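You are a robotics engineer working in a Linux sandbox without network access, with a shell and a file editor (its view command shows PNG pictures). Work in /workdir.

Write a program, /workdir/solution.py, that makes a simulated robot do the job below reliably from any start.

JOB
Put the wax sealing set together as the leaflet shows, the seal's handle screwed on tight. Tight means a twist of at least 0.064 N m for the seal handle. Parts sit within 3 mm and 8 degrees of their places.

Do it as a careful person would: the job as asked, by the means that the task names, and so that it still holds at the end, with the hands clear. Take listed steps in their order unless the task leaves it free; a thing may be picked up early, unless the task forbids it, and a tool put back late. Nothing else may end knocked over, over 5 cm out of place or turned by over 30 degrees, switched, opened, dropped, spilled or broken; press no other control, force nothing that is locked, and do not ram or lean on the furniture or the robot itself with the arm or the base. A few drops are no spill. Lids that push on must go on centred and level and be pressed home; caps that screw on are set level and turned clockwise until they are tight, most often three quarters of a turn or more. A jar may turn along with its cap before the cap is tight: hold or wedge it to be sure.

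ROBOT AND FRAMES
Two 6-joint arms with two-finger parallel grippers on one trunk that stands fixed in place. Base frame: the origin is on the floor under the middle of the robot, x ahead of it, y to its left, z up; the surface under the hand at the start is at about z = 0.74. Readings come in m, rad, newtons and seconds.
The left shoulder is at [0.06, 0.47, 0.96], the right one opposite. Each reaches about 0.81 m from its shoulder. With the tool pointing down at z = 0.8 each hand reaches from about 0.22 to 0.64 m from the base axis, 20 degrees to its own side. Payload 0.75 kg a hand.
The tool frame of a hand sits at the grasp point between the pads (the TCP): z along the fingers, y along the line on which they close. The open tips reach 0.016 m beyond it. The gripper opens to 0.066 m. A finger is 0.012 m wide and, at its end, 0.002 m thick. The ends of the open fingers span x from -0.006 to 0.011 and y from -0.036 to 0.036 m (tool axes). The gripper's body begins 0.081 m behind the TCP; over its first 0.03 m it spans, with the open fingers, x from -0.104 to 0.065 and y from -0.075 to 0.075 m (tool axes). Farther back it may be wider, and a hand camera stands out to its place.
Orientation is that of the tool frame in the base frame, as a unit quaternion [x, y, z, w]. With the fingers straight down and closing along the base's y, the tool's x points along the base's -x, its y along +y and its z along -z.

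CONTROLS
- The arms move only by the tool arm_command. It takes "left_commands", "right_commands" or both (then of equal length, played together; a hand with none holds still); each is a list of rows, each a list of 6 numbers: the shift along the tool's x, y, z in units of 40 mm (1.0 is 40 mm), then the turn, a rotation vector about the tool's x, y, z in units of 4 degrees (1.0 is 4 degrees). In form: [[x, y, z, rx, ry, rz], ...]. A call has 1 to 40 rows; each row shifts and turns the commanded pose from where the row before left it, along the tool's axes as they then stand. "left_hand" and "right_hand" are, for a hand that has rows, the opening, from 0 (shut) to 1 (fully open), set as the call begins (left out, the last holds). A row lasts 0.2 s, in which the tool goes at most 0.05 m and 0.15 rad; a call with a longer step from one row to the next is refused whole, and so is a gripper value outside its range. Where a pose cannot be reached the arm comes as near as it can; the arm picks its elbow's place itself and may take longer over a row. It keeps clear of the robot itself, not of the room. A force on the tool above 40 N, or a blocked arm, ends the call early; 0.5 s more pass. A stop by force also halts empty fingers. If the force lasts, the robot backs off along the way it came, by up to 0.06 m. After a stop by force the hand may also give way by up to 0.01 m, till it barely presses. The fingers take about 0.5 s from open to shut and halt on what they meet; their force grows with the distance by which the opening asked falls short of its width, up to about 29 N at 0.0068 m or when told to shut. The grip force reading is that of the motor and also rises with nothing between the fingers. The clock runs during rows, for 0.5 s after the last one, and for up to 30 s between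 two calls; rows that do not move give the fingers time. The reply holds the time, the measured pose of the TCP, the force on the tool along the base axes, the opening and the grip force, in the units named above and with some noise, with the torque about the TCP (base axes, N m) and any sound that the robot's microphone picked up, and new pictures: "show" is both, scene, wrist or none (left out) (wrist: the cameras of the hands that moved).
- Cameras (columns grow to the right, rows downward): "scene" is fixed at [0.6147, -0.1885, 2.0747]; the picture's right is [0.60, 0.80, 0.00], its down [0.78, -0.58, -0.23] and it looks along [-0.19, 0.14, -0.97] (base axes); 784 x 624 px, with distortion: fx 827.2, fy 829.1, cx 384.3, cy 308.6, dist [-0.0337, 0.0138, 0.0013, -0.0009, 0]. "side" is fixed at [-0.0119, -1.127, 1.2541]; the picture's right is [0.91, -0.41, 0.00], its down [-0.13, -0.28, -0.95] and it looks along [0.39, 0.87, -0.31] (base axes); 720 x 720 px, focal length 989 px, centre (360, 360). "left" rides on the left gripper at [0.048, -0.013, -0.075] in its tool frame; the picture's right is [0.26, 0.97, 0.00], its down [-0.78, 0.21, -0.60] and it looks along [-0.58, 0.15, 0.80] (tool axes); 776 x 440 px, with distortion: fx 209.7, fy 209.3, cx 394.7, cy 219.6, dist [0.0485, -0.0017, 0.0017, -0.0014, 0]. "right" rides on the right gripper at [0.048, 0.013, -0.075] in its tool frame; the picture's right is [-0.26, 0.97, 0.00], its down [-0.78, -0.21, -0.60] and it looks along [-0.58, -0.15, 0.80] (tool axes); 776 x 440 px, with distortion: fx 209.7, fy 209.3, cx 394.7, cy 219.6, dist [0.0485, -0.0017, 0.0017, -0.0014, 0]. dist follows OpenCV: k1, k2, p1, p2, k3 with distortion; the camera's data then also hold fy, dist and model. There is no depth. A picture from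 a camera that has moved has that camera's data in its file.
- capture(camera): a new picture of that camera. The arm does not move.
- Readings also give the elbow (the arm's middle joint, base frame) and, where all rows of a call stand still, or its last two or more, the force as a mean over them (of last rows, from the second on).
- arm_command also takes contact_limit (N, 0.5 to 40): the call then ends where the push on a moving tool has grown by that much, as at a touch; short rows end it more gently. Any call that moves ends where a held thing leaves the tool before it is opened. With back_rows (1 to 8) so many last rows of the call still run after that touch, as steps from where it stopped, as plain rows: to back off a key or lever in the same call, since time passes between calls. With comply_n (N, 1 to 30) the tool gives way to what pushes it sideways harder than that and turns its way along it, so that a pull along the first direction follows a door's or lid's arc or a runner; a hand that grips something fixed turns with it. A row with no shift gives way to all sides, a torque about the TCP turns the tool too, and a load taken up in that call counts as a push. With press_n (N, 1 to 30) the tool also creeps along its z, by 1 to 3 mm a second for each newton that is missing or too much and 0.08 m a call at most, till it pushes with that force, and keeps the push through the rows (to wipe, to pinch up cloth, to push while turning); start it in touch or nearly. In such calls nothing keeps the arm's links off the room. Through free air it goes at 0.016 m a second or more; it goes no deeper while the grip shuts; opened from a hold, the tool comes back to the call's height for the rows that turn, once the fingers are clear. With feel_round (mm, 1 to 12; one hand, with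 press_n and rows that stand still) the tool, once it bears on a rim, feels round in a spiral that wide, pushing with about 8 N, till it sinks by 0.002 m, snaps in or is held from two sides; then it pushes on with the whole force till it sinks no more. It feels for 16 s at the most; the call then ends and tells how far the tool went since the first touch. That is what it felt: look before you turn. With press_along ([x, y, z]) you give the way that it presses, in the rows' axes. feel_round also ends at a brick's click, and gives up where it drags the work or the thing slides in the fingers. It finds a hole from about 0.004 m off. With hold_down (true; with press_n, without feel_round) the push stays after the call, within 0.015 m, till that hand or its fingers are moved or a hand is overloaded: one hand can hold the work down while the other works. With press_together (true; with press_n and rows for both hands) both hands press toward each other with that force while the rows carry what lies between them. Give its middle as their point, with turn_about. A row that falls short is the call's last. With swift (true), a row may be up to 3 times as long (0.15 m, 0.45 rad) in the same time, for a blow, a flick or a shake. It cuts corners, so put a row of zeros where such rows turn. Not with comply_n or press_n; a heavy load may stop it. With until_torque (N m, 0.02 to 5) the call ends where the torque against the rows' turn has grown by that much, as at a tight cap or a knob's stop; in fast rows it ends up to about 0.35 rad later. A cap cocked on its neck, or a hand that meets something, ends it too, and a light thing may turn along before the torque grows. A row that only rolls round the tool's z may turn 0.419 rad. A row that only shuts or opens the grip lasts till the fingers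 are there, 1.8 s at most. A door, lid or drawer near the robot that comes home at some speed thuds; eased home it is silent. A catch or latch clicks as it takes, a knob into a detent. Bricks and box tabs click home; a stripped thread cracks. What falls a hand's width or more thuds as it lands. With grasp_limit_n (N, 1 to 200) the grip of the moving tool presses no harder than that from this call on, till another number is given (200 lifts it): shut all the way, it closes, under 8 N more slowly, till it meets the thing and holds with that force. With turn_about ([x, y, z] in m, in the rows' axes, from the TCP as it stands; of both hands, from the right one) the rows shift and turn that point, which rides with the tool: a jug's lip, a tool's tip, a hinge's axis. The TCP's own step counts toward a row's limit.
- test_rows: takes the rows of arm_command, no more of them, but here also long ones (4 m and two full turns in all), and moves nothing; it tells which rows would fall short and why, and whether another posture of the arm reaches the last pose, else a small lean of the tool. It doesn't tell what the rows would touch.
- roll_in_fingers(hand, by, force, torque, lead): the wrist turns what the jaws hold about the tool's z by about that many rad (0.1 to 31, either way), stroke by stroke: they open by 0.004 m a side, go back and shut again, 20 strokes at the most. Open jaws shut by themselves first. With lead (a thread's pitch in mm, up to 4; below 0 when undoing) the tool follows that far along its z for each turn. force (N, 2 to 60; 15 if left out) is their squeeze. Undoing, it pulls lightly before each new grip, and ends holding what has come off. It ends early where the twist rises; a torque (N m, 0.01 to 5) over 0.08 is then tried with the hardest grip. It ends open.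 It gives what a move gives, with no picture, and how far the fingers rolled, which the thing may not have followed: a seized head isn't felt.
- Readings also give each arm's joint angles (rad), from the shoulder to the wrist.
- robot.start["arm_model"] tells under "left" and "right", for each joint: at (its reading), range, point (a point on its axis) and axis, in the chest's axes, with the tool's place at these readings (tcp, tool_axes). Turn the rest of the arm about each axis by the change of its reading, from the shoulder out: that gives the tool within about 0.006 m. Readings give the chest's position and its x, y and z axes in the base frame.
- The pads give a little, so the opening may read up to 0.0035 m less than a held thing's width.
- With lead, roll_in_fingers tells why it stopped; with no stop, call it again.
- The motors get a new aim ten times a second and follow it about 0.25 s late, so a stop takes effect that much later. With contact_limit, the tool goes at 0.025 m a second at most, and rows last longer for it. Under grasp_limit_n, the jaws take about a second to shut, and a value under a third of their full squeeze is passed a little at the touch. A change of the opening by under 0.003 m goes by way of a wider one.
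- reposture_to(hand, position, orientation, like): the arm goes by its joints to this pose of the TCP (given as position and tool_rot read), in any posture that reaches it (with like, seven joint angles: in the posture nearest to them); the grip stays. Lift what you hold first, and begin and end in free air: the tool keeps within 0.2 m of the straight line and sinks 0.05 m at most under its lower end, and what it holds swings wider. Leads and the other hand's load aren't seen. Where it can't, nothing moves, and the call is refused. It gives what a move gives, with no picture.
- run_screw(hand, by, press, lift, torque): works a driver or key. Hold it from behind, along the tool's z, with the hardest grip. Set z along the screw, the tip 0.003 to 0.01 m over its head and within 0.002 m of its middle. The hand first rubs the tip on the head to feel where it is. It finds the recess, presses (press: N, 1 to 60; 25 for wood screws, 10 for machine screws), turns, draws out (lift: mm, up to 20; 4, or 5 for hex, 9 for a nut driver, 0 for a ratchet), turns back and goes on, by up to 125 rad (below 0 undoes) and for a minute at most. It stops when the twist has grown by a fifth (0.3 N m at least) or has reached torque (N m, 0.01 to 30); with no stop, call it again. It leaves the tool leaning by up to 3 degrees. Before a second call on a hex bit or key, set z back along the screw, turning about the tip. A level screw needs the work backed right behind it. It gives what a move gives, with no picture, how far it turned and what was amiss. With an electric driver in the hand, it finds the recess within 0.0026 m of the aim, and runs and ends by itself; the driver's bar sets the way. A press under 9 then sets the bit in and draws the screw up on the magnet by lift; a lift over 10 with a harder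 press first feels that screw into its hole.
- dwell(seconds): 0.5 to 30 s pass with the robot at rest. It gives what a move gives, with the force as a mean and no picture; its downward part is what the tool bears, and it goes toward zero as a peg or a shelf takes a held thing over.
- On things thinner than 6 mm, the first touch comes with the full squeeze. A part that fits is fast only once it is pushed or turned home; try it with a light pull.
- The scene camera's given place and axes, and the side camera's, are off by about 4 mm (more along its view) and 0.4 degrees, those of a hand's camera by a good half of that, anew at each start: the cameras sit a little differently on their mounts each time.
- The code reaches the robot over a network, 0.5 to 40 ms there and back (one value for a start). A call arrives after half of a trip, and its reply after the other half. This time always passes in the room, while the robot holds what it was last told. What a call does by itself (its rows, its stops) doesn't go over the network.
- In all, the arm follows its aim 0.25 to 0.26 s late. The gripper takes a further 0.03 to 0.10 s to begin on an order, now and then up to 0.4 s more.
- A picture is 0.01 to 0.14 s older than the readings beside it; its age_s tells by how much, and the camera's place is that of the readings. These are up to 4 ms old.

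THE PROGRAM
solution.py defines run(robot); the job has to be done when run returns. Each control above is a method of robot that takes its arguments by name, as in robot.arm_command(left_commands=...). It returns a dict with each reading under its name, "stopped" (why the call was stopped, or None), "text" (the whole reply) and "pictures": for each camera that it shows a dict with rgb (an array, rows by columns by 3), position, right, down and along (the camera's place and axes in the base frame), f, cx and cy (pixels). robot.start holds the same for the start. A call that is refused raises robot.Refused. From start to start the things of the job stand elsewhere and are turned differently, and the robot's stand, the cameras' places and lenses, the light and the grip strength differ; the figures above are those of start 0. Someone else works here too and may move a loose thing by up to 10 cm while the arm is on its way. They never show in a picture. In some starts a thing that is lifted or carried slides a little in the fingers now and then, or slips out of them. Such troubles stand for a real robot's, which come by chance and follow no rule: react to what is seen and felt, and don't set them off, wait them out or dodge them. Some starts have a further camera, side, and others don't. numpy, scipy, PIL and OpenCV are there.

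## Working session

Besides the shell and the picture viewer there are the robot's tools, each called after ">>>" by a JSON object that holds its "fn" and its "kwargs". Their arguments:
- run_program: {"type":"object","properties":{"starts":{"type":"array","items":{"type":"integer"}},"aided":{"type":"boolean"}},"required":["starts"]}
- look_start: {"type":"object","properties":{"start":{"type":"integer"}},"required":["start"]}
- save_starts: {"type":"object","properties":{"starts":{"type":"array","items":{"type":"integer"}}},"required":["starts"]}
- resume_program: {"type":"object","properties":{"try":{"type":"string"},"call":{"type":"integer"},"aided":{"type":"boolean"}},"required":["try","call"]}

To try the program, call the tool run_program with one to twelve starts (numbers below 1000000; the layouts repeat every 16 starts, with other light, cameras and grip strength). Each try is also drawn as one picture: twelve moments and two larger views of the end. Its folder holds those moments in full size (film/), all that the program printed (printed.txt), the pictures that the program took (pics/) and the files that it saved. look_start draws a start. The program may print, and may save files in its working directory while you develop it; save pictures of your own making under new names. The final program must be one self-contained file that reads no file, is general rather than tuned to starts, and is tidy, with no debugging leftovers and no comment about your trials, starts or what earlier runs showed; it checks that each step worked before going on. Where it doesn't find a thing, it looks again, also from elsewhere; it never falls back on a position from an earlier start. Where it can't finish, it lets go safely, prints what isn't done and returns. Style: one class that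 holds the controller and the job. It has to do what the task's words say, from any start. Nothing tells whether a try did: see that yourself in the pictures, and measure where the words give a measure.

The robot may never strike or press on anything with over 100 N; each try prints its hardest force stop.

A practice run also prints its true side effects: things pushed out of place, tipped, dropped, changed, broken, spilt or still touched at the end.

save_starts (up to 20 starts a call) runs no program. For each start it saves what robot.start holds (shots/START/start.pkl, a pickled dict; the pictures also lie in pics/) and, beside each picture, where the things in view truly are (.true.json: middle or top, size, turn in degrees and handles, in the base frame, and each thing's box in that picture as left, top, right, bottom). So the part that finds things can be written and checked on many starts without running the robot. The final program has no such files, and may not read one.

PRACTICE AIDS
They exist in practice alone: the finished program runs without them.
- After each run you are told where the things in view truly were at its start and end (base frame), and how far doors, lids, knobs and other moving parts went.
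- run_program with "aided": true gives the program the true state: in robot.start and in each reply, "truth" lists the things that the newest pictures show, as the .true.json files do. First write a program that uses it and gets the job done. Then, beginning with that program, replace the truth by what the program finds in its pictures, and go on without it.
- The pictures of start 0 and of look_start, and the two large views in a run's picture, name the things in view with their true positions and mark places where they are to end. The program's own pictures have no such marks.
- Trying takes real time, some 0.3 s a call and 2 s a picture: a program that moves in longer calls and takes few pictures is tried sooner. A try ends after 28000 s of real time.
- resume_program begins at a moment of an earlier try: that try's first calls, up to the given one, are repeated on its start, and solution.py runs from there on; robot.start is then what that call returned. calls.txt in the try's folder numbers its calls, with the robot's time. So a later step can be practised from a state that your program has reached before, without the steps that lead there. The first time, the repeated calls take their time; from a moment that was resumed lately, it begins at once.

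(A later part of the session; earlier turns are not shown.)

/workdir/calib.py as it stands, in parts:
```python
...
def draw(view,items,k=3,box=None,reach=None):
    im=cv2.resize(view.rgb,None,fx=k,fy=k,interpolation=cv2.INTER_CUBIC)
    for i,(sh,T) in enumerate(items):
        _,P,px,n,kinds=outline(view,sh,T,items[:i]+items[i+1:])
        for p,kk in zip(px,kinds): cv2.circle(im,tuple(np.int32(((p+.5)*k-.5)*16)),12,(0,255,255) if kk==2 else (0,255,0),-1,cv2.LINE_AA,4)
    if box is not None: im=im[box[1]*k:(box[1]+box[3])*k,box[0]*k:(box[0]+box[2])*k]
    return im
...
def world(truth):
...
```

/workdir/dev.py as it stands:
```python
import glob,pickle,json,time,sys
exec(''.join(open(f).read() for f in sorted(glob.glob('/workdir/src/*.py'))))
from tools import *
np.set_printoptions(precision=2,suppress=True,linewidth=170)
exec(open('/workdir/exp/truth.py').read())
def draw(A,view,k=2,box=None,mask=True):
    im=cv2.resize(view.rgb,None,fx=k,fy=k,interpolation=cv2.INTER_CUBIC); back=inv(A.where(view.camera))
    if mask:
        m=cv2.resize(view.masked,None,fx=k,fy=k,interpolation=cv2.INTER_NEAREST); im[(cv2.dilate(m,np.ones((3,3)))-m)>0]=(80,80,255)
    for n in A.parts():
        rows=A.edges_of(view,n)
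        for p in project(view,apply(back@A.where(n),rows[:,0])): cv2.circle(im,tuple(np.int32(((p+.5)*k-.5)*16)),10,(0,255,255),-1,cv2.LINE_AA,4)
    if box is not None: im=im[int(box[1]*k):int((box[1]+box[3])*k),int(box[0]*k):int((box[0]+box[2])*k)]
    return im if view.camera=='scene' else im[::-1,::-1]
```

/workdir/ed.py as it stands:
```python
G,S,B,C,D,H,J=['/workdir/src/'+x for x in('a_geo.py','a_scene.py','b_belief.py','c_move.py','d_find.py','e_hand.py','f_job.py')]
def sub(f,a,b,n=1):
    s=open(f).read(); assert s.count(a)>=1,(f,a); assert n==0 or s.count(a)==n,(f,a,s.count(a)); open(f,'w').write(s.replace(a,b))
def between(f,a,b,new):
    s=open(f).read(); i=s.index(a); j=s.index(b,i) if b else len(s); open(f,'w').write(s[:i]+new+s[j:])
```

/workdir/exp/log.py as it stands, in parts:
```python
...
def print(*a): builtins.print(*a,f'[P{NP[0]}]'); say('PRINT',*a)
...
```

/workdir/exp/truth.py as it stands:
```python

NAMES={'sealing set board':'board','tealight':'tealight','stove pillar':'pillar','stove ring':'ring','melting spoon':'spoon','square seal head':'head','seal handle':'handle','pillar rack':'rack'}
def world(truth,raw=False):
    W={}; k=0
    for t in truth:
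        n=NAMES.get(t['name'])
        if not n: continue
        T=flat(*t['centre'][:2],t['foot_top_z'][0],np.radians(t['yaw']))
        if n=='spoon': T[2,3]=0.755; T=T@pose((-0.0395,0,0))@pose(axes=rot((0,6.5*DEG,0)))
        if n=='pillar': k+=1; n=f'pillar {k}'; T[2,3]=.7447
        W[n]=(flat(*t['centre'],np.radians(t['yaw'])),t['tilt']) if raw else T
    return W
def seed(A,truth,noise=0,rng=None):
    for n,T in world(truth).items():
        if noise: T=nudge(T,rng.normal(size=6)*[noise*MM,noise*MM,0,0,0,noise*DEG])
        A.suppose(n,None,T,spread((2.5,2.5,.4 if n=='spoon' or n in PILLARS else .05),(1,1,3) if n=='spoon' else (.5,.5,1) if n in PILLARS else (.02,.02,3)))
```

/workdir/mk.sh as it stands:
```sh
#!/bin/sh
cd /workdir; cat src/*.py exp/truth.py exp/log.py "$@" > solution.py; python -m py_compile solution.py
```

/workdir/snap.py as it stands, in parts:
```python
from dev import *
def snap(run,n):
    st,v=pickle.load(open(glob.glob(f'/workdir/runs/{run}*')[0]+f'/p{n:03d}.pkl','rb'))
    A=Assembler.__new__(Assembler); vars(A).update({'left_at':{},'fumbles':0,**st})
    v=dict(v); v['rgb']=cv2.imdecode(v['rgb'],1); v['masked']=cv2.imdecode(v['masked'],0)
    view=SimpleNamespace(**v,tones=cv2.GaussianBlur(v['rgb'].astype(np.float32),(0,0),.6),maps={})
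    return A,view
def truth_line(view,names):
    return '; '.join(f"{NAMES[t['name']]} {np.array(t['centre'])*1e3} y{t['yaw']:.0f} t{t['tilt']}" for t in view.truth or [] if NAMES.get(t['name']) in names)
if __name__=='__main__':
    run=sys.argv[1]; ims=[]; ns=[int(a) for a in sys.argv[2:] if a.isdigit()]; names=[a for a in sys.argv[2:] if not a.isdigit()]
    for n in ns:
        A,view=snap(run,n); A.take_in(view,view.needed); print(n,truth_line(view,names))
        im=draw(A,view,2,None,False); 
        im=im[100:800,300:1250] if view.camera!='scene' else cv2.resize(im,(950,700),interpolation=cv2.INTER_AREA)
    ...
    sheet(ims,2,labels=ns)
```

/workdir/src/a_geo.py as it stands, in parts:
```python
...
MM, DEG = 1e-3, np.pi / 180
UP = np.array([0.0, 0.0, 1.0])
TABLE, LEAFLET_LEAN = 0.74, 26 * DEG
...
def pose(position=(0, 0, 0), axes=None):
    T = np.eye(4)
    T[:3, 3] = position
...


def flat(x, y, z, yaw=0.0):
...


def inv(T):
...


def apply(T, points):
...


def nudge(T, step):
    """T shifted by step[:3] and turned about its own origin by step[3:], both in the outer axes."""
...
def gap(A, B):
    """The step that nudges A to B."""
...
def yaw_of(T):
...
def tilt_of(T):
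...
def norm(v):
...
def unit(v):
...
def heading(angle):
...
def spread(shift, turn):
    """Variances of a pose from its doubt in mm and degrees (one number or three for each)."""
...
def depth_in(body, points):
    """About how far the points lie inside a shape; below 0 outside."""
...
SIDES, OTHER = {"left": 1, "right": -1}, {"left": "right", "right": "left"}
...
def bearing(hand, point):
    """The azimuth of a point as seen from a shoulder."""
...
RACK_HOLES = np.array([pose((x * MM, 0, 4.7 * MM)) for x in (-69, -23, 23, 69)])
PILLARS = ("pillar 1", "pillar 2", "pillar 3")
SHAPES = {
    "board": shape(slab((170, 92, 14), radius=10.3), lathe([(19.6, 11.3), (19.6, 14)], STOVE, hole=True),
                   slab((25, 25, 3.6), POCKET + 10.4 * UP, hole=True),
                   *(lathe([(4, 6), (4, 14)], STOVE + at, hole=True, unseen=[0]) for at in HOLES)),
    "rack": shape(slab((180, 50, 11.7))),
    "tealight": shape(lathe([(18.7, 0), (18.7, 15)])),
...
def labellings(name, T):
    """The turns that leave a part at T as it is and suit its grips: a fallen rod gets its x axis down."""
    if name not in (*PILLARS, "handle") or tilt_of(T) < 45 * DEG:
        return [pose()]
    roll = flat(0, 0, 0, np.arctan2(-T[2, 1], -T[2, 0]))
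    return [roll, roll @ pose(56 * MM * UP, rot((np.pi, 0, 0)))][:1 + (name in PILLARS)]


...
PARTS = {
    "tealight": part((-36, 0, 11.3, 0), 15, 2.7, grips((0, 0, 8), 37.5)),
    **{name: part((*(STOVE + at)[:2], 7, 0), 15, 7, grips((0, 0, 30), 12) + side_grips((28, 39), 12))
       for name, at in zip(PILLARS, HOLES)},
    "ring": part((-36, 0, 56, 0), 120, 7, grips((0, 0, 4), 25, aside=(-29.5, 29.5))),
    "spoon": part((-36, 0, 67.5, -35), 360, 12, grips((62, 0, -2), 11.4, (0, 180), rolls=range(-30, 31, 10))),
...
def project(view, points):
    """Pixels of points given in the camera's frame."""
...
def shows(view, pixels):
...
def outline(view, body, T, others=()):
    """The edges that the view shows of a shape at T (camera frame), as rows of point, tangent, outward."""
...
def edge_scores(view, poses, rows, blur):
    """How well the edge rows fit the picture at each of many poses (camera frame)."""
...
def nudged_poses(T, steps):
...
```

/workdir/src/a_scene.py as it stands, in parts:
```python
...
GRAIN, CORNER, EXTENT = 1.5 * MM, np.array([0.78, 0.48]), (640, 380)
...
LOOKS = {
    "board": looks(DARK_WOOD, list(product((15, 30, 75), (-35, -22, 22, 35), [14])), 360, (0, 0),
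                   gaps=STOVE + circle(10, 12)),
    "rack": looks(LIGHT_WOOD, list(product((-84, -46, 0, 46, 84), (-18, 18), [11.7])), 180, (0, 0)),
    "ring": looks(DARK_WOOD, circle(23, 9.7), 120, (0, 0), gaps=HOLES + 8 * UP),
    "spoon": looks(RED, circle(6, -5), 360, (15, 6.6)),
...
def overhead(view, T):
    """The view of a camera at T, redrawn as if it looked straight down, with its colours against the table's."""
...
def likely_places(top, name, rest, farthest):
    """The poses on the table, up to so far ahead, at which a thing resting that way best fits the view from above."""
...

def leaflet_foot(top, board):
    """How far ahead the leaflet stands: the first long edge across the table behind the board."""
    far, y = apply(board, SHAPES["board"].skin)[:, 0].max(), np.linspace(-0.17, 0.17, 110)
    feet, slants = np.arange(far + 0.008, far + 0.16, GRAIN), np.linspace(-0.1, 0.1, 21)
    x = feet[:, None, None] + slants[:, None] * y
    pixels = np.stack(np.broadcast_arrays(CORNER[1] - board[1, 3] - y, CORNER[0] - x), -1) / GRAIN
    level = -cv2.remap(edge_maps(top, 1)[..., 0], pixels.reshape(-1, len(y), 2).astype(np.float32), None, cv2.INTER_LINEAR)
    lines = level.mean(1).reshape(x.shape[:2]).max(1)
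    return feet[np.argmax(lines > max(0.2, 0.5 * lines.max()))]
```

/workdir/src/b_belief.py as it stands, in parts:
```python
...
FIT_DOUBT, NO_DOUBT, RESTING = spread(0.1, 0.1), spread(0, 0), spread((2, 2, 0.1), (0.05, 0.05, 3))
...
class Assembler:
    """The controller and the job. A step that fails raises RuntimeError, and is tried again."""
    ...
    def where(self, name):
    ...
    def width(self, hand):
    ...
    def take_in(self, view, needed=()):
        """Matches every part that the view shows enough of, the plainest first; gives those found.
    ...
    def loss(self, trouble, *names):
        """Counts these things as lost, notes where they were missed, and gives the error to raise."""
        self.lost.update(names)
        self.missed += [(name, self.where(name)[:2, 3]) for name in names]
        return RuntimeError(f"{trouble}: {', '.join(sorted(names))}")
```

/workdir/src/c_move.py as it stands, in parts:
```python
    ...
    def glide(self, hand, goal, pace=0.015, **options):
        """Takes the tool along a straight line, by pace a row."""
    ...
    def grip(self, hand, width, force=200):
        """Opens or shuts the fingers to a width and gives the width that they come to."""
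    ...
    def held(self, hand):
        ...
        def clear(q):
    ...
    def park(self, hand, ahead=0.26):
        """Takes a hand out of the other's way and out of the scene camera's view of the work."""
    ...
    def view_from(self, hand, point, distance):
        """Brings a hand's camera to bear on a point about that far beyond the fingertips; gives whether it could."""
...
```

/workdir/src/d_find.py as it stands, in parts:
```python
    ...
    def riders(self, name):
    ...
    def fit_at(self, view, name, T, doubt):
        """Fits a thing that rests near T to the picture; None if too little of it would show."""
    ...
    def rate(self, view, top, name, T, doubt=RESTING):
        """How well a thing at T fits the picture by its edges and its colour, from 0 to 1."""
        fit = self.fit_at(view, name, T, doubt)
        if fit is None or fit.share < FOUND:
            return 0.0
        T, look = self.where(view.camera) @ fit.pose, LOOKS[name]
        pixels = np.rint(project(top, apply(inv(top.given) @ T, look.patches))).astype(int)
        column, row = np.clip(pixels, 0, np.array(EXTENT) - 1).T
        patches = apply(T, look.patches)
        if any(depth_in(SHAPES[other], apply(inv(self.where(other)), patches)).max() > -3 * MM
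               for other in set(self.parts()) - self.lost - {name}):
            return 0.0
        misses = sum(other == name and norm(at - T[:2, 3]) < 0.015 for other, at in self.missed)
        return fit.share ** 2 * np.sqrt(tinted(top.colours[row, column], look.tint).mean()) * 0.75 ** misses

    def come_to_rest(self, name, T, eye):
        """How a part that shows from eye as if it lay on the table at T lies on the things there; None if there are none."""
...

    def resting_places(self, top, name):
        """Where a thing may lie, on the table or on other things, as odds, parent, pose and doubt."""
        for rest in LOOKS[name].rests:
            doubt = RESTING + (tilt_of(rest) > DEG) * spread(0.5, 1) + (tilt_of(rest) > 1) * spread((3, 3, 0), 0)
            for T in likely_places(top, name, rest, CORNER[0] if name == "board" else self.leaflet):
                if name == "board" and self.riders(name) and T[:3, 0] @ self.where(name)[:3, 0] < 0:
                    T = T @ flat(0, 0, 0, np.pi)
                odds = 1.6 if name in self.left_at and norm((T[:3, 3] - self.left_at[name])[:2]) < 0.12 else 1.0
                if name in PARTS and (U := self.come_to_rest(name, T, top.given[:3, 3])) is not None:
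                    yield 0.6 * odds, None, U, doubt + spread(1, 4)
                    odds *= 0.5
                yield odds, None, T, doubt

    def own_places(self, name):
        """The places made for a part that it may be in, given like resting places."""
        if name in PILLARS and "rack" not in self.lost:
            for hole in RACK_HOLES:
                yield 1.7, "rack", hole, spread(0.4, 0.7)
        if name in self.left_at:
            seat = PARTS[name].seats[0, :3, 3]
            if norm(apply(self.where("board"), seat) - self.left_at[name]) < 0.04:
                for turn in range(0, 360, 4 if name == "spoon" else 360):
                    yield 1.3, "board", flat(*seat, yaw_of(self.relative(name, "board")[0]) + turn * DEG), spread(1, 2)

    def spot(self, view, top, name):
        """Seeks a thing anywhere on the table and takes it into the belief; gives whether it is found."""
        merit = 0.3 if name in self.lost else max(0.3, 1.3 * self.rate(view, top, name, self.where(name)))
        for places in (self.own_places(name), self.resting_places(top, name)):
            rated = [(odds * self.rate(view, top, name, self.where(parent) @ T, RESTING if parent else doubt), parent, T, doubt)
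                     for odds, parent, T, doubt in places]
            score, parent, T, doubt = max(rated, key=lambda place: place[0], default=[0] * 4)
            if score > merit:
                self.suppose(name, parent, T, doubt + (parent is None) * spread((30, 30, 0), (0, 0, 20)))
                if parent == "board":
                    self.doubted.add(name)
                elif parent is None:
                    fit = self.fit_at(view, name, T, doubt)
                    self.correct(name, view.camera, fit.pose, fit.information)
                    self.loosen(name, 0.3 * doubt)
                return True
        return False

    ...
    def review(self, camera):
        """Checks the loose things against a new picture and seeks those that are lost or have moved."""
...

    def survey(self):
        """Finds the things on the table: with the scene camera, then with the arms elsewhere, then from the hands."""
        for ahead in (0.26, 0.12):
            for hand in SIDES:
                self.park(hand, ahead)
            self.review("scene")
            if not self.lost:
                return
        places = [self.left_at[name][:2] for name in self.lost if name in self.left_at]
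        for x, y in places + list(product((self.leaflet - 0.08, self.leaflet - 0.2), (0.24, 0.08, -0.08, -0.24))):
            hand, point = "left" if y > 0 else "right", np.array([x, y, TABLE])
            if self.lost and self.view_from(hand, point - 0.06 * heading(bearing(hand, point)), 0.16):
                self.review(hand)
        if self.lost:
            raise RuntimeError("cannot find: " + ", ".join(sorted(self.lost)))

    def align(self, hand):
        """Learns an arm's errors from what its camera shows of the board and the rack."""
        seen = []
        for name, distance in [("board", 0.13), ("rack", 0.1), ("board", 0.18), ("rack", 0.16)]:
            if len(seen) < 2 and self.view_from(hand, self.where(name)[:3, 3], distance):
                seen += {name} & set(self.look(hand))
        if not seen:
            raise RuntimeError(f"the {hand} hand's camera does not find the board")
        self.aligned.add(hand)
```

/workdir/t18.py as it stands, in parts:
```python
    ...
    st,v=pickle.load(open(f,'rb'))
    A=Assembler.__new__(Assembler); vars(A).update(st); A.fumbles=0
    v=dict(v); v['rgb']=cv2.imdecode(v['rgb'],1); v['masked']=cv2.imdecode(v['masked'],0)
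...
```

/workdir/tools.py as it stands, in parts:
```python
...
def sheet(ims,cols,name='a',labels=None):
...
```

```bash
cd /workdir; export OMP_NUM_THREADS=1 OPENBLAS_NUM_THREADS=1
cat > t21.py <<'E'
from snap import *
ims=[]
for run,n,name,c in (('021_start0',29,'pillar 1',(.57,.054)),):
    A,view=snap(run,n); A.take_in(view); top=overhead(view,A.where('scene'))
    for o,_,T,d in A.resting_places(top,name):
        m=apply(T,(0,0,.028))
        if norm(m[:2]-c)<.03:
            f=A.fit_at(view,name,T,d); V=A.where('scene')@f.pose
            print(o,m*1e3,np.degrees(yaw_of(T)),np.degrees(tilt_of(T)),'fit',apply(V,(0,0,.028))*1e3,np.degrees(tilt_of(V)),f.share,A.rate(view,top,name,T,d), depth_in(SHAPES['board'],apply(inv(A.where('board'))@V,LOOKS[name].patches)).max())
            A.local[name]=V; A.parent[name]=None; p=project(view,apply(inv(A.where('scene')),m)); ims.append(draw(A,view,8,(int(p[0])-35,int(p[1])-30,70,60),False))
if ims: sheet(ims,2)
E
python t21.py
```

```text
0.6 [580.75  52.03 750.87] 180.0 104.30255454299954 fit [575.37  51.85 747.77] 110.7836654266716 0.9767441860465116 0.0 -0.0025005666941436896
0.5 [580.64  52.91 746.  ] 9.000000250447815 90.0 fit [579.71  53.31 746.04] 89.91524118733571 0.8611111111111112 0.5778793802047955 -0.006117914249929857
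```

```bash
cd /workdir; export OMP_NUM_THREADS=1 OPENBLAS_NUM_THREADS=1
python - <<'E'
from ed import *
sub(D,"doubt + spread(1, 4)","doubt + spread((1, 1, 3), 4)")
sub(D,".max() > -3 * MM",".max() > -MM")
E
python t21.py;  python t19.py 021_start0 29 pillar 1 | tail -1;  python t19.py 021_start19 37 pillar 3 | tail -1; python t18.py 019 021 2>&1 | sed 's/rack:?//' | awk 'NF>2'
cat > exp/drop.py <<'E'


# ---- practice: let each rod fall once, soon after it is lifted, and stop when it is in its place
_travel=Assembler.travel; _undone=Assembler.undone; DROPPED=set(); RNG=np.random.default_rng(int(time.time()*1e3)%100000)
ONLY=('pillar','handle'); CAP=1500
def travel(s,hand,goal,width=None):
    n=s.held(hand)
    if n and n.startswith(ONLY) and n not in DROPPED:
        DROPPED.add(n); T=s.where(hand); far=RNG.choice([0,.03,.08])
        if far: _travel(s,hand,nudge(T,np.r_[unit(gap(T,goal)[:3]*[1,1,0])*far+.01*UP,0,0,0]))
        w=s.width(hand); s.grip(hand,w+.002); s.glide(hand,nudge(s.where(hand),np.r_[RNG.normal(size=2)*.008,.035,0,0,0]),.04); s.grip(hand,0)
        raise RuntimeError('DROP '+n)
    return _travel(s,hand,goal,width)
def undone(s):
    u=[n for n in _undone(s) if n.startswith(ONLY+('head',))]
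    s.tight=not u; return u
Assembler.travel=travel; Assembler.undone=undone
E
./mk.sh exp/drop.py
```

```text
0.6 [580.75  52.03 750.87] 180.0 104.30255454299954 fit [575.37  51.94 747.36] 110.5081020988556 0.9767441860465116 0.7843621969223022 -0.0024927322154765785
0.5 [580.64  52.91 746.  ] 9.000000250447815 90.0 fit [579.63  53.29 746.04] 89.92731243990131 0.8611111111111112 0.6875098408372313 -0.006043090197616875
pillar [570.  54. 754.] y-88 t112; pillar [386.  91. 773.] y-79 t0; pillar [395.  46. 773.] y-79 t0 set() [575.36  51.96 747.31] 110.74964850002456
pillar [360. 137. 758.] y-31 t90; pillar [467.  50. 775.] y-91 t0; pillar [513.  23. 775.] y-91 t0 set() [357.64 139.34 757.2 ] 89.85595751260635
Traceback (most recent call last):
  File "/workdir/t18.py", line 9, in <module>
    A.capture=lambda c:view; A.review('scene'); out=[]
  File "<string>", line 1139, in review
  File "<string>", line 1103, in spot
  File "<string>", line 1092, in own_places
AttributeError: 'Assembler' object has no attribute 'left_at'
```

```bash
cd /workdir; export OMP_NUM_THREADS=1 OPENBLAS_NUM_THREADS=1
sed -i 's/A.fumbles=0/A.fumbles=0; A.left_at={}/' t18.py; (python t18.py 019 > /tmp/a.txt 2>&1 & python t18.py 021 > /tmp/b.txt 2>&1; wait); cat /tmp/a.txt /tmp/b.txt | sed 's/rack:?//' | awk 'NF>2'
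```

```text
019_start0 0.595  head:LOST
021_start0 0.595  head:LOST
021_start19 0.597  pillar 1:LOST pillar 2:LOST pillar 3:WRONG
021_start28 0.648  head:2mm,6deg,tilt0.0
```

>>> {"fn": "run_program", "kwargs": {"starts": [2,3,14,20], "aided": true}}

```text
start 2: the program ran to its end; ended at 760 s after 409 calls; force stops 0; side effects: none; picture: runs/022_start2/film.png
truly, at the start (base frame, m): sealing set board middle [0.509, -0.031, 0.747], turned -87.0 degrees; tealight middle [0.523, 0.11, 0.747], turned 34.0 degrees; stove pillar middle [0.341, 0.156, 0.773], turned -90.0 degrees; stove pillar middle [0.342, 0.11, 0.773], turned -90.0 degrees; stove pillar middle [0.342, 0.064, 0.773], turned -90.0 degrees; stove ring middle [0.524, -0.198, 0.745], turned -144.0 degrees; melting spoon middle [0.382, -0.176, 0.748], turned -110.0 degrees; square seal head middle [0.384, -0.067, 0.75], turned -164.0 degrees; seal handle middle [0.483, 0.187, 0.773], turned 101.0 degrees; letter-m type block middle [0.426, 0.33, 0.752], turned -87.0 degrees; letter-u type block middle [0.511, 0.335, 0.752], turned -94.0 degrees; letter-t type block middle [0.411, 0.41, 0.752], turned -85.0 degrees; pillar rack middle [0.342, 0.087, 0.746], turned -90.0 degrees; letter-w type block middle [0.376, 0.483, 0.752], turned -86.0 degrees; type holder middle [0.516, 0.505, 0.753], turned -90.0 degrees; letter-v type block middle [0.431, 0.545, 0.752], turned -95.0 degrees
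truly, at the end (base frame, m): sealing set board middle [0.51, -0.031, 0.747], turned -87.0 degrees; tealight middle [0.523, 0.11, 0.747], turned 34.0 degrees; stove pillar middle [0.491, 0.031, 0.775], turned 108.0 degrees; stove pillar middle [0.494, -0.023, 0.775], turned 106.0 degrees; stove pillar middle [0.539, 0.007, 0.775], turned -88.0 degrees; stove ring middle [0.524, -0.198, 0.745], turned -144.0 degrees; melting spoon middle [0.382, -0.176, 0.748], turned -110.0 degrees; square seal head middle [0.513, -0.085, 0.761], turned -177.0 degrees; seal handle middle [0.513, -0.085, 0.801], turned 161.0 degrees; maple washi roll middle [0.306, -0.454, 0.755], turned -90.0 degrees; spotted washi roll middle [0.306, -0.527, 0.747], turned -90.0 degrees; letter-w type block middle [0.376, 0.483, 0.752], turned -86.0 degrees; daisy washi roll middle [0.379, -0.454, 0.747], turned -90.0 degrees; letter-t type block middle [0.411, 0.41, 0.752], turned -85.0 degrees; maple washi roll middle [0.379, -0.527, 0.747], turned -90.0 degrees; striped washi roll middle [0.306, -0.6, 0.747], turned -90.0 degrees
Step failed: DROP pillar 1 [P9]
Step failed: DROP pillar 3 [P25]
Step failed: DROP pillar 2 [P48]
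Step failed: stopped in row 10 (right hand): the held thing left the tool; the commanded pose is now the measured one [P62]
Step failed: stopped in row 4 (right hand): the held thing left the tool; the commanded pose is now the measured one [P67]
Step failed: DROP handle [P81]
The set is together and the handle is tight. [P94]

start 3: the program ran to its end; ended at 507 s after 305 calls; force stops 0; side effects: none; picture: runs/022_start3/film.png
truly, at the start (base frame, m): sealing set board middle [0.481, -0.012, 0.747], turned -91.0 degrees; tealight middle [0.514, 0.221, 0.747], turned 50.0 degrees; stove pillar middle [0.376, 0.168, 0.773], turned -94.0 degrees; stove pillar middle [0.373, 0.122, 0.773], turned -94.0 degrees; stove pillar middle [0.37, 0.076, 0.773], turned -94.0 degrees; stove ring middle [0.526, -0.19, 0.745], turned -70.0 degrees; melting spoon middle [0.353, -0.206, 0.748], turned -86.0 degrees; square seal head middle [0.439, -0.139, 0.75], turned 122.0 degrees; seal handle middle [0.369, 0.238, 0.773], turned 117.0 degrees; letter-m type block middle [0.426, 0.33, 0.752], turned -87.0 degrees; pillar rack middle [0.372, 0.099, 0.746], turned -94.0 degrees; letter-u type block middle [0.511, 0.335, 0.752], turned -94.0 degrees; letter-t type block middle [0.411, 0.41, 0.752], turned -85.0 degrees; letter-w type block middle [0.376, 0.483, 0.752], turned -86.0 degrees; type holder middle [0.516, 0.505, 0.753], turned -90.0 degrees; letter-v type block middle [0.431, 0.545, 0.752], turned -95.0 degrees
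truly, at the end (base frame, m): sealing set board middle [0.481, -0.012, 0.747], turned -91.0 degrees; tealight middle [0.514, 0.221, 0.747], turned 50.0 degrees; stove pillar middle [0.513, 0.023, 0.775], turned -105.0 degrees; stove pillar middle [0.466, -0.003, 0.775], turned -90.0 degrees; stove pillar middle [0.467, 0.05, 0.775], turned -99.0 degrees; stove ring middle [0.526, -0.19, 0.745], turned -70.0 degrees; melting spoon middle [0.353, -0.206, 0.748], turned -86.0 degrees; square seal head middle [0.481, -0.067, 0.761], turned 179.0 degrees; seal handle middle [0.481, -0.067, 0.801], turned 7.0 degrees; maple washi roll middle [0.306, -0.454, 0.755], turned -90.0 degrees; spotted washi roll middle [0.306, -0.527, 0.747], turned -90.0 degrees; letter-w type block middle [0.376, 0.483, 0.752], turned -86.0 degrees; daisy washi roll middle [0.379, -0.454, 0.747], turned -90.0 degrees; locking wedge middle [0.361, 0.55, 0.75], turned -10.0 degrees; maple washi roll middle [0.379, -0.527, 0.747], turned -90.0 degrees; letter-t type block middle [0.411, 0.41, 0.752], turned -85.0 degrees
Step failed: DROP pillar 1 [P9]
Step failed: DROP pillar 2 [P23]
Step failed: DROP pillar 3 [P37]
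Step failed: DROP handle [P60]
The set is together and the handle is tight. [P73]

start 14: the program ran to its end; ended at 538 s after 168 calls; force stops 0; side effects: none; picture: runs/022_start14/film.png
truly, at the start (base frame, m): sealing set board middle [0.568, -0.005, 0.747], turned -94.0 degrees; tealight middle [0.593, 0.194, 0.747], turned -37.0 degrees; stove pillar middle [0.449, 0.151, 0.773], turned -88.0 degrees; stove pillar middle [0.451, 0.105, 0.773], turned -88.0 degrees; stove pillar middle [0.452, 0.059, 0.773], turned -88.0 degrees; stove ring middle [0.552, -0.214, 0.745], turned 89.0 degrees; melting spoon middle [0.448, -0.135, 0.748], turned -73.0 degrees; square seal head middle [0.371, -0.073, 0.75], turned -51.0 degrees; seal handle middle [0.4, 0.248, 0.773], turned 70.0 degrees; pillar rack middle [0.451, 0.082, 0.746], turned -88.0 degrees; letter-m type block middle [0.476, 0.33, 0.752], turned -87.0 degrees; letter-t type block middle [0.461, 0.41, 0.752], turned -85.0 degrees; letter-u type block middle [0.561, 0.335, 0.752], turned -94.0 degrees; maple washi roll middle [0.356, -0.454, 0.755], turned -90.0 degrees; letter-w type block middle [0.426, 0.483, 0.752], turned -86.0 degrees; daisy washi roll middle [0.429, -0.454, 0.747], turned -90.0 degrees
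truly, at the end (base frame, m): sealing set board middle [0.567, -0.006, 0.747], turned -93.0 degrees; tealight middle [0.593, 0.194, 0.747], turned -37.0 degrees; stove pillar middle [0.507, 0.101, 0.768], turned -89.0 degrees; stove pillar middle [0.601, 0.028, 0.775], turned -59.0 degrees; stove pillar middle [0.45, 0.06, 0.773], turned -88.0 degrees; stove ring middle [0.552, -0.214, 0.745], turned 89.0 degrees; melting spoon middle [0.448, -0.135, 0.748], turned -73.0 degrees; square seal head middle [0.371, -0.073, 0.75], turned -51.0 degrees; seal handle middle [0.4, 0.248, 0.773], turned 70.0 degrees; maple washi roll middle [0.356, -0.454, 0.755], turned -90.0 degrees; spotted washi roll middle [0.356, -0.527, 0.747], turned -90.0 degrees; daisy washi roll middle [0.429, -0.454, 0.747], turned -90.0 degrees; striped washi roll middle [0.356, -0.6, 0.747], turned -90.0 degrees; letter-w type block middle [0.426, 0.483, 0.752], turned -86.0 degrees; maple washi roll middle [0.429, -0.527, 0.747], turned -90.0 degrees; locking wedge middle [0.411, 0.55, 0.75], turned -10.0 degrees
Step failed: DROP pillar 1 [P9]
Step failed: not where it should be: pillar 1 [P12]
Step failed: not where it should be: pillar 1 [P15]
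Step failed: DROP pillar 2 [P32]
Step failed: not where it should be: pillar 2 [P35]
Step failed: not where it should be: pillar 2 [P38]
Step failed: not where it should be: pillar 2 [P41]
Step failed: not where it should be: pillar 2 [P44]
Not done: pillar 2, pillar 3, head, handle, tightening the handle [P44]

start 20: the program ran to its end; ended at 236 s after 64 calls; force stops 0; side effects: none; picture: runs/022_start20/film.png
truly, at the start (base frame, m): sealing set board middle [0.535, -0.053, 0.747], turned -90.0 degrees; tealight middle [0.525, 0.273, 0.747], turned -83.0 degrees; stove pillar middle [0.426, 0.162, 0.773], turned -96.0 degrees; stove pillar middle [0.42, 0.116, 0.773], turned -96.0 degrees; stove pillar middle [0.415, 0.07, 0.773], turned -96.0 degrees; stove ring middle [0.466, -0.229, 0.745], turned -19.0 degrees; melting spoon middle [0.352, -0.168, 0.748], turned -90.0 degrees; square seal head middle [0.554, -0.259, 0.75], turned 141.0 degrees; seal handle middle [0.345, 0.072, 0.773], turned 11.0 degrees; pillar rack middle [0.418, 0.093, 0.746], turned -96.0 degrees; sealing set leaflet middle [0.696, -0.053, 0.873], turned -90.0 degrees; letter-m type block middle [0.426, 0.33, 0.752], turned -87.0 degrees; maple washi roll middle [0.306, -0.454, 0.755], turned -90.0 degrees; daisy washi roll middle [0.379, -0.454, 0.747], turned -90.0 degrees; starry washi roll middle [0.452, -0.454, 0.747], turned -90.0 degrees
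truly, at the end (base frame, m): sealing set board middle [0.535, -0.053, 0.747], turned -90.0 degrees; tealight middle [0.525, 0.273, 0.747], turned -83.0 degrees; stove pillar middle [0.426, 0.161, 0.773], turned -96.0 degrees; stove pillar middle [0.42, 0.115, 0.773], turned -96.0 degrees; stove pillar middle [0.484, 0.029, 0.768], turned -97.0 degrees; stove ring middle [0.466, -0.229, 0.745], turned -19.0 degrees; melting spoon middle [0.352, -0.168, 0.748], turned -90.0 degrees; square seal head middle [0.554, -0.259, 0.75], turned 141.0 degrees; seal handle middle [0.345, 0.072, 0.773], turned 11.0 degrees; maple washi roll middle [0.306, -0.454, 0.755], turned -90.0 degrees; spotted washi roll middle [0.306, -0.527, 0.747], turned -90.0 degrees; letter-w type block middle [0.376, 0.483, 0.752], turned -86.0 degrees; daisy washi roll middle [0.379, -0.454, 0.747], turned -90.0 degrees; locking wedge middle [0.361, 0.55, 0.75], turned -10.0 degrees; maple washi roll middle [0.379, -0.527, 0.747], turned -90.0 degrees; striped washi roll middle [0.306, -0.6, 0.747], turned -90.0 degrees
Step failed: DROP pillar 1 [P9]
Step failed: not where it should be: pillar 1 [P11]
Step failed: not where it should be: pillar 1 [P13]
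Step failed: not where it should be: pillar 1 [P15]
Step failed: not where it should be: pillar 1 [P17]
Not done: pillar 1, pillar 3, pillar 2, head, handle, tightening the handle [P17]
```

```bash
cd /workdir; export OMP_NUM_THREADS=1 OPENBLAS_NUM_THREADS=1
python brief.py 022 | sed 's/!where it should be:/!nw/g'; grep -h "spot \|^ *P[0-9]* " runs/022_start20/log.txt | tail -14 | cut -c1-130 | head -6;  grep -h "spot " runs/022_start14/log.txt | tail -7 | cut -c1-130; grep -h "spot " runs/022_start[23]/log.txt | grep -v "rack'\|744.7" | awk '/ax\[[ -]*[0-9][0-9]|ax\[.* [- ]?[0-9][0-9]\./' | cut -c1-130; python - <<'E'
from snap import *
for n in (10,12,13,15,16,17): print(n,truth_line(snap('022_start14',n)[1],['pillar']))
E
```

```text
022_14  S pil1@80l35 !DROP pillar 1! S pil1@133l90 !e it should be: pillar 1! S pil1@173l90 !e it should be: pillar 1! S pil1@264l35. pil2@306l20 !DROP pillar 2! S pil2@339l90 !e it should be: pillar 2! S pil2@389l90 !e it should be: pillar 2! S pil2@437l90 !e it should be: pillar 2! S pil2@488l90 !e it should be: pillar 2! END 537
022_2  S pil1@77l25 !DROP pillar 1! S pil1@172l25. pil3@204r20 !DROP pillar 3! S pil3@263l90_T. pil3@316l55. pil2@358l15 !DROP pillar 2! S pil2@394l55. hea@460r10 ! is now the measured one! S hea@512r10 ! is now the measured one! S hea@549r10. han@584l40 !DROP handle! S han@642l40. screw@693r20x29: I END 760
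022_20  S pil1@80r30 !DROP pillar 1! S pil1@116l100 !e it should be: pillar 1! S pil1@146l100 !e it should be: pillar 1! S pil1@177l100 !e it should be: pillar 1! S pil1@207l100 !e it should be: pillar 1! END 236
022_3  S pil1@78l15 !DROP pillar 1! S pil1@118l15. pil2@155l5 !DROP pillar 2! S pil2@184l5. pil3@222l15 !DROP pillar 3! S pil3@249l15~. hea@290r5~. han@348l30 !DROP handle! S han@391l30~. screw@440r10x33: I END 507
  P8 #21 boa/310:95 rac/206:95 pil1/161:97 han/150:75 tea/25:115
  P9 #31 boa/303:95 rac/213:100 pil1/113:95 han/102:90 pil2/26:100
  P10 #42 boa/239:99 spo/126:99 rac/121:100 rin/97:96 pil1/54:30 pil2/53:89 pil3/53:92 han/48:85 tea/38:105 hea/38:89
  spot pillar 1 (None, '[545.6 423.1 746. ] ax[-57.3  -0.6] yaw171.9')
  P11 #44 pil1/173:47 pil1/173:41+44+46+44 tea/68:99(3mm)
  P12 #48 boa/242:98 spo/126:99 rac/121:100 rin/97:96 pil2/53:89 pil3/53:92 han/48:83 pil1/47:72 hea/38:89 tea/37:108
  spot pillar 2 (None, '[597.5 421.3 746. ] ax[-57.3  -0.4] yaw-179.9')
  spot board False
  spot pillar 2 (None, '[597.5 420.9 746. ] ax[-57.3  -0.1] yaw-179.8')
  spot board False
  spot pillar 2 (None, '[597.4 420.7 746. ] ax[-57.3  -0.2] yaw-179.8')
  spot board False
  spot pillar 2 (None, '[597.4 420.4 746. ] ax[-57.3  -0.1] yaw-179.8')
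  spot pillar 3 (None, '[390.2 111.8 746. ] ax[ 42.2 -38.8] yaw-115.4')
  spot pillar 2 (None, '[426.5 138.3 746. ] ax[-57.3   0. ] yaw-180.0')
10 pillar [448. 152. 773.] y-89 t0; pillar [519.  68. 768.] y-88 t0; pillar [450.  60. 773.] y-88 t0
12 pillar [448. 152. 773.] y-89 t0; pillar [519.  68. 768.] y-88 t0; pillar [450.  60. 773.] y-88 t0
13 pillar [448. 152. 773.] y-89 t0; pillar [519.  68. 768.] y-88 t0; pillar [450.  60. 773.] y-88 t0
15 pillar [448. 152. 773.] y-89 t0; pillar [519.  68. 768.] y-88 t0; pillar [450.  60. 773.] y-88 t0
16 pillar [448. 152. 773.] y-89 t0; pillar [519.  68. 768.] y-88 t0; pillar [450.  60. 773.] y-88 t0
17 pillar [448. 152. 773.] y-89 t0; pillar [519.  68. 768.] y-88 t0; pillar [450.  60. 773.] y-88 t0
```

```bash
cd /workdir; export OMP_NUM_THREADS=1 OPENBLAS_NUM_THREADS=1
sed -n 4,16p runs/021_start19/log.txt | cut -c1-100; python t19.py 021_start19 1 rack;  python t19.py 021_start19 1 pillar 1; python t19.py 021_start0 1 head | head -2
```

```text
 P1 #3 
 spot board (None, '[484.8  -8.6 740. ] ax[-0.  0.] yaw-90.1')
 spot rack (None, '[374.  102.2 740. ] ax[-0.  0.] yaw86.6')
 spot ring (None, '[ 531.9 -187.   740. ] ax[-0.  0.] yaw50.5')
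 spot spoon (None, '[ 354.4 -166.2  755. ] ax[ 0.5 -6.5] yaw-85.4')
 spot tealight (None, '[516.2 227.1 740. ] ax[-0. -0.] yaw-0.1')
 spot handle (None, '[370.  242.7 740. ] ax[ 0. -0.] yaw-0.0')
 spot head (None, '[ 444.1 -136.5  740. ] ax[0. 0.] yaw30.1')
 spot pillar 1 ('rack', '[372.7  79.2 744.7] ax[-0.  0.] yaw86.6')
 spot pillar 2 ('rack', '[375.4 125.1 744.7] ax[-0.  0.] yaw86.6')
 spot pillar 3 ('rack', '[378.2 171.  744.7] ax[-0.  0.] yaw86.6')
>align left  #3 t12/40
 >travel left [474.4   3.4 887.4]/132/165 0.066  #3 t12/40
0.40 0.88 [375.56 100.97 740.  ] 0.0
0.39 0.64 [ 585.99 -386.58  740.  ] 1.4901161193847656e-08
0.37 0.71 [ 541.53 -395.48  740.  ] 1.4901161193847656e-08
0.32 0.64 [ 248.11 -398.44  740.  ] 0.0
 set() [373.83 102.63 751.7 ] 0.0002080791936253449
0.33 0.70 [490.37 428.7  746.  ] 1.5707963267948966
0.24 0.42 [482.69  -0.2  759.41] 1.5627412335076027
0.14 0.73 [ 564.17 -294.79  757.91] 1.569428874707539
0.12 0.67 [ 539.26 -294.94  757.32] 1.5586520626411824
pillar [376. 168. 773.] y-94 t0; pillar [373. 122. 773.] y-94 t0; pillar [370.  76. 773.] y-94 t0 {'pillar 3', 'pillar 2'} [517.27 429.25 745.89] 90.2299816364964
0.28 0.68 [ 454.45 -148.86  740.  ] 0.0
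0.09 0.64 [503.51 328.31 740.  ] 0.0Traceback (most recent call last):
  File "/workdir/t19.py", line 13, in <module>
    print(truth_line(view,[name.split()[0]]), A.lost,apply(A.where(name),LOOKS[name].patches.mean(0))*1e3,np.degrees(tilt_of(A.where(name))))
                                                           ~~~~~~~^^^^^^
  File "<string>", line 695, in where
  File "<string>", line 689, in frame
KeyError: 'head'
```

```bash
cd /workdir; export OMP_NUM_THREADS=1 OPENBLAS_NUM_THREADS=1
python - <<'E'
from ed import *
sub(S,'''def leaflet_foot''','''def standing_places(view, back, name, centre):
    """The poses near centre at which a tall round thing, standing on the table, best fits a view (back: its frame)."""
    steps = np.arange(-0.12, 0.12, GRAIN)
    points = np.array([centre[0], centre[1], TABLE]) + np.stack(np.broadcast_arrays(steps[:, None], steps, 0), -1).reshape(-1, 3)
    facing = np.arctan2(*(points - inv(back)[:3, 3]).T[1::-1])
    poses = nudged_poses(pose(), np.c_[points, facing[:, None] * UP])
    plain = shows(view, project(view, apply(back, points + 0.03 * UP)))
    rows = outline(view, SHAPES[name], back @ poses[np.argmin(norm(points[:, :2] - centre[:2]) + ~plain)])
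    if len(rows) >= 12:
        scores = (plain * edge_scores(view, back @ poses, rows[::len(rows) // 60 + 1], 1)).reshape(len(steps), -1)
        peaks = np.flatnonzero((scores == cv2.dilate(scores, np.ones((9, 9)))) & (scores > 0.1))
        yield from poses[peaks[np.argsort(-scores.flat[peaks])[:15]]]


def leaflet_foot''')
between(D,"    def resting_places","    def own_places",'''    def odds(self, name, T):
        """How likely a thing is to be at T: near where it left the hand, or else not far from the board."""
        at = apply(T, LOOKS[name].patches.mean(0))[:2]
        if name in self.left_at:
            return 1.6 * (norm(at - self.left_at[name][:2]) < 0.15)
        away = 0 if name == "board" or "board" in self.lost else norm(at - self.where("board")[:2, 3])
        return np.interp(away, (0.3, 0.42), (1, 0.5))

    def resting_places(self, view, top, name):
        """Where a thing may lie, on the table or on other things, as odds, parent, pose and doubt."""
        for rest in LOOKS[name].rests:
            doubt = RESTING + (tilt_of(rest) > DEG) * spread(0.5, 1) + (tilt_of(rest) > 1) * spread((3, 3, 0), 0)
            places = likely_places(top, name, rest, CORNER[0] if name == "board" else self.leaflet)
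            if name in RODS and name in self.left_at and tilt_of(rest) < DEG:
                places = standing_places(view, inv(self.where(view.camera)), name, self.left_at[name])
            for T in places:
                if name == "board" and self.riders(name) and T[:3, 0] @ self.where(name)[:3, 0] < 0:
                    T = T @ flat(0, 0, 0, np.pi)
                odds = self.odds(name, T)
                if odds and name in PARTS and (U := self.come_to_rest(name, T, top.given[:3, 3])) is not None:
                    yield 0.6 * odds, None, U, doubt + spread((1, 1, 3), 4)
                    odds *= 0.5
                if odds:
                    yield odds, None, T, doubt

''')
sub(D,"self.resting_places(top, name)","self.resting_places(view, top, name)")
sub(G,'PILLARS = ("pillar 1", "pillar 2", "pillar 3")\n','PILLARS = ("pillar 1", "pillar 2", "pillar 3")\nRODS = (*PILLARS, "handle")\n')
sub(G,'if name not in (*PILLARS, "handle") or','if name not in RODS or')
sub(D,"norm(at - T[:2, 3]) < 0.015","norm(at - patches.mean(0)[:2]) < 0.015")
sub(B,"(name, self.where(name)[:2, 3]) for name in names","(name, apply(self.where(name), LOOKS[name].patches.mean(0))[:2]) for name in names")
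between(D,"    def survey","    def align",'''    def search_near(self, hand, x, y):
        """Seeks the lost things about a point on the table with a hand's camera."""
        point = np.array([x, y, TABLE])
        if self.lost and self.view_from(hand, point - 0.06 * heading(bearing(hand, point)), 0.16):
            self.review(hand)

    def survey(self):
        """Finds what is lost: with the scene camera, where a hand last had it, with the arms elsewhere, and all over."""
        for ahead in (0.26, 0.12):
            for hand in SIDES:
                self.park(hand, ahead)
            self.review("scene")
            for name in sorted(self.lost & set(self.left_at)):
                for hand in SIDES:
                    self.search_near(hand, *self.left_at[name][:2])
                if name in self.lost:
                    del self.left_at[name]
            if not self.lost:
                return
        for behind, y in product((0.08, 0.2), (0.24, 0.08, -0.08, -0.24)):
            self.search_near("left" if y > 0 else "right", self.leaflet - behind, y)
        if self.lost:
            raise RuntimeError("cannot find: " + ", ".join(sorted(self.lost)))

''')
E
./mk.sh
cat > t23.py <<'E'
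# margins of the finder in logged scene pictures: true score against best wrong score
from snap import *
_rate=Assembler.rate; R=[]
def rate(s,view,top,nm,T,d=RESTING):
    r=_rate(s,view,top,nm,T,d); at=apply(T,LOOKS[nm].patches.mean(0))
    px=np.clip(np.rint(project(top,apply(inv(top.given)@T,LOOKS[nm].patches))).astype(int),0,np.array(EXTENT)-1)
    R.append((nm,r*s.odds(nm,T),at,np.median(top.colours[px[:,1],px[:,0]],0),T,d,r)); return r
Assembler.rate=rate
for f in sorted(x for a in sys.argv[1:] for x in glob.glob(f'runs/{a}*/p001.pkl')):
    run=f.split('/')[1]; A,view=snap(run,1); A.capture=lambda c:view; R.clear(); A.review('scene'); out=[]
    W=world(view.truth); ps=[W[p] for p in PILLARS if p in W]
    W['rack']=flat(*np.mean([p[:3,3] for p in ps],0))
    for n in LOOKS:
        if n in PILLARS or n not in W: continue
        c=apply(W[n],LOOKS[n].patches.mean(0))[:2]; rs=[r for r in R if r[0]==n]; near=lambda r:norm(r[2][:2]-c)<(.04 if n=='rack' else .018)
        good=max([r for r in rs if near(r)],key=lambda r:r[1],default=None); bad=max([r[1] for r in rs if not near(r) and r[4][2,3]<TABLE+.016 and A.come_to_rest(n,r[4],A.where('scene')[:3,3]) is None and r[1]>.15],default=0)
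        if good is None: out.append(f'{n}:none')
        elif good[1]<.5 or bad>.6*good[1]: out.append(f'{n}:{good[1]:.2f}/{bad:.2f} sh{A.fit_at(view,n,good[4],good[5]).share:.2f} {good[3]}')
    if any(A.parent.get(p)!='rack' for p in PILLARS): out.append('PILLARS')
    if out: print(run,*out,flush=True)
E
(python t23.py 019 > /tmp/a.txt 2>&1 & python t23.py 021_start1[3-9] 021_start28 022_start20 022_start3 > /tmp/b.txt 2>&1; wait); cat /tmp/a.txt /tmp/b.txt
python t19.py 022_start20 10 pillar 1;python t19.py 022_start14 10 pillar 1; python t19.py 022_start14 33 pillar 2
```

```text
019_start0 tealight:0.31/0.18 sh0.87 [-0.03  0.09  0.24] head:0.26/0.00 sh0.68 [-0.03 -0.05  0.24]
019_start12 board:0.87/0.56 sh0.96 [ 0.22 -0.14 -0.5 ] spoon:0.50/0.00 sh0.98 [ 1.   -0.04 -1.28]
019_start13 board:0.79/0.48 sh0.92 [ 0.22 -0.12 -0.56]
019_start7 handle:0.49/0.00 sh0.89 [ 0.5  -0.1  -0.49] head:0.47/0.15 sh0.72 [ 0.   -0.4   0.41]
019_start8 board:0.90/0.55 sh0.99 [ 0.23 -0.13 -0.53]
019_start9 head:0.39/0.20 sh0.82 [-0.01 -0.14  0.29]
021_start13 board:0.79/0.48 sh0.92 [ 0.22 -0.12 -0.56]
021_start15 head:0.42/0.00 sh0.87 [-0.01 -0.05  0.27]
021_start19 rack:0.40/0.29 sh0.99 [ 0.12 -0.25  0.1 ] tealight:0.47/0.00 sh0.93 [-0.04  0.05  0.26]
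022_start20 handle:0.49/0.00 sh0.84 [ 0.44 -0.08 -0.48]
022_start3 board:0.88/0.55 sh0.98 [ 0.25 -0.14 -0.56]
0.10 0.62 [605.84 -15.62 740.  ] 0.0
0.10 0.65 [604.34 -33.62 740.  ] 0.0
0.03 0.80 [614.84 -27.62 740.  ] 0.0
0.01 0.64 [497.84  38.38 740.  ] 1.4901161193847656e-08
pillar [426. 161. 773.] y-96 t0; pillar [420. 115. 773.] y-96 t0; pillar [484.  29. 768.] y-97 t0 {'pillar 1'} [496.18  22.06 842.24] 0.27351886069498105
0.31 0.91 [514.76  67.42 740.  ] 0.0
0.04 0.64 [581.91   6.41 754.  ] 0.0
0.00 0.91 [447.43 150.52 744.76] 0.0005703204044121964
0.00 0.91 [445.76 151.42 740.  ] 0.0
pillar [448. 152. 773.] y-89 t0; pillar [519.  68. 768.] y-88 t0; pillar [450.  60. 773.] y-88 t0 set() [519.04  66.51 768.  ] 0.0006571223489309221
0.07 0.57 [458.18  -1.75 752.  ] 0.0
0.05 0.67 [512.56  96.72 740.  ] 0.0
0.00 1.00 [598.06  26.22 740.  ] 0.0
0.00 0.93 [449.56  57.72 740.  ] 1.4901161193847656e-08
pillar [507. 101. 768.] y-89 t0; pillar [601.  28. 775.] y-59 t0; pillar [450.  60. 773.] y-88 t0 {'pillar 2'} [514.18  95.73 838.04] 7.103616769378126
```

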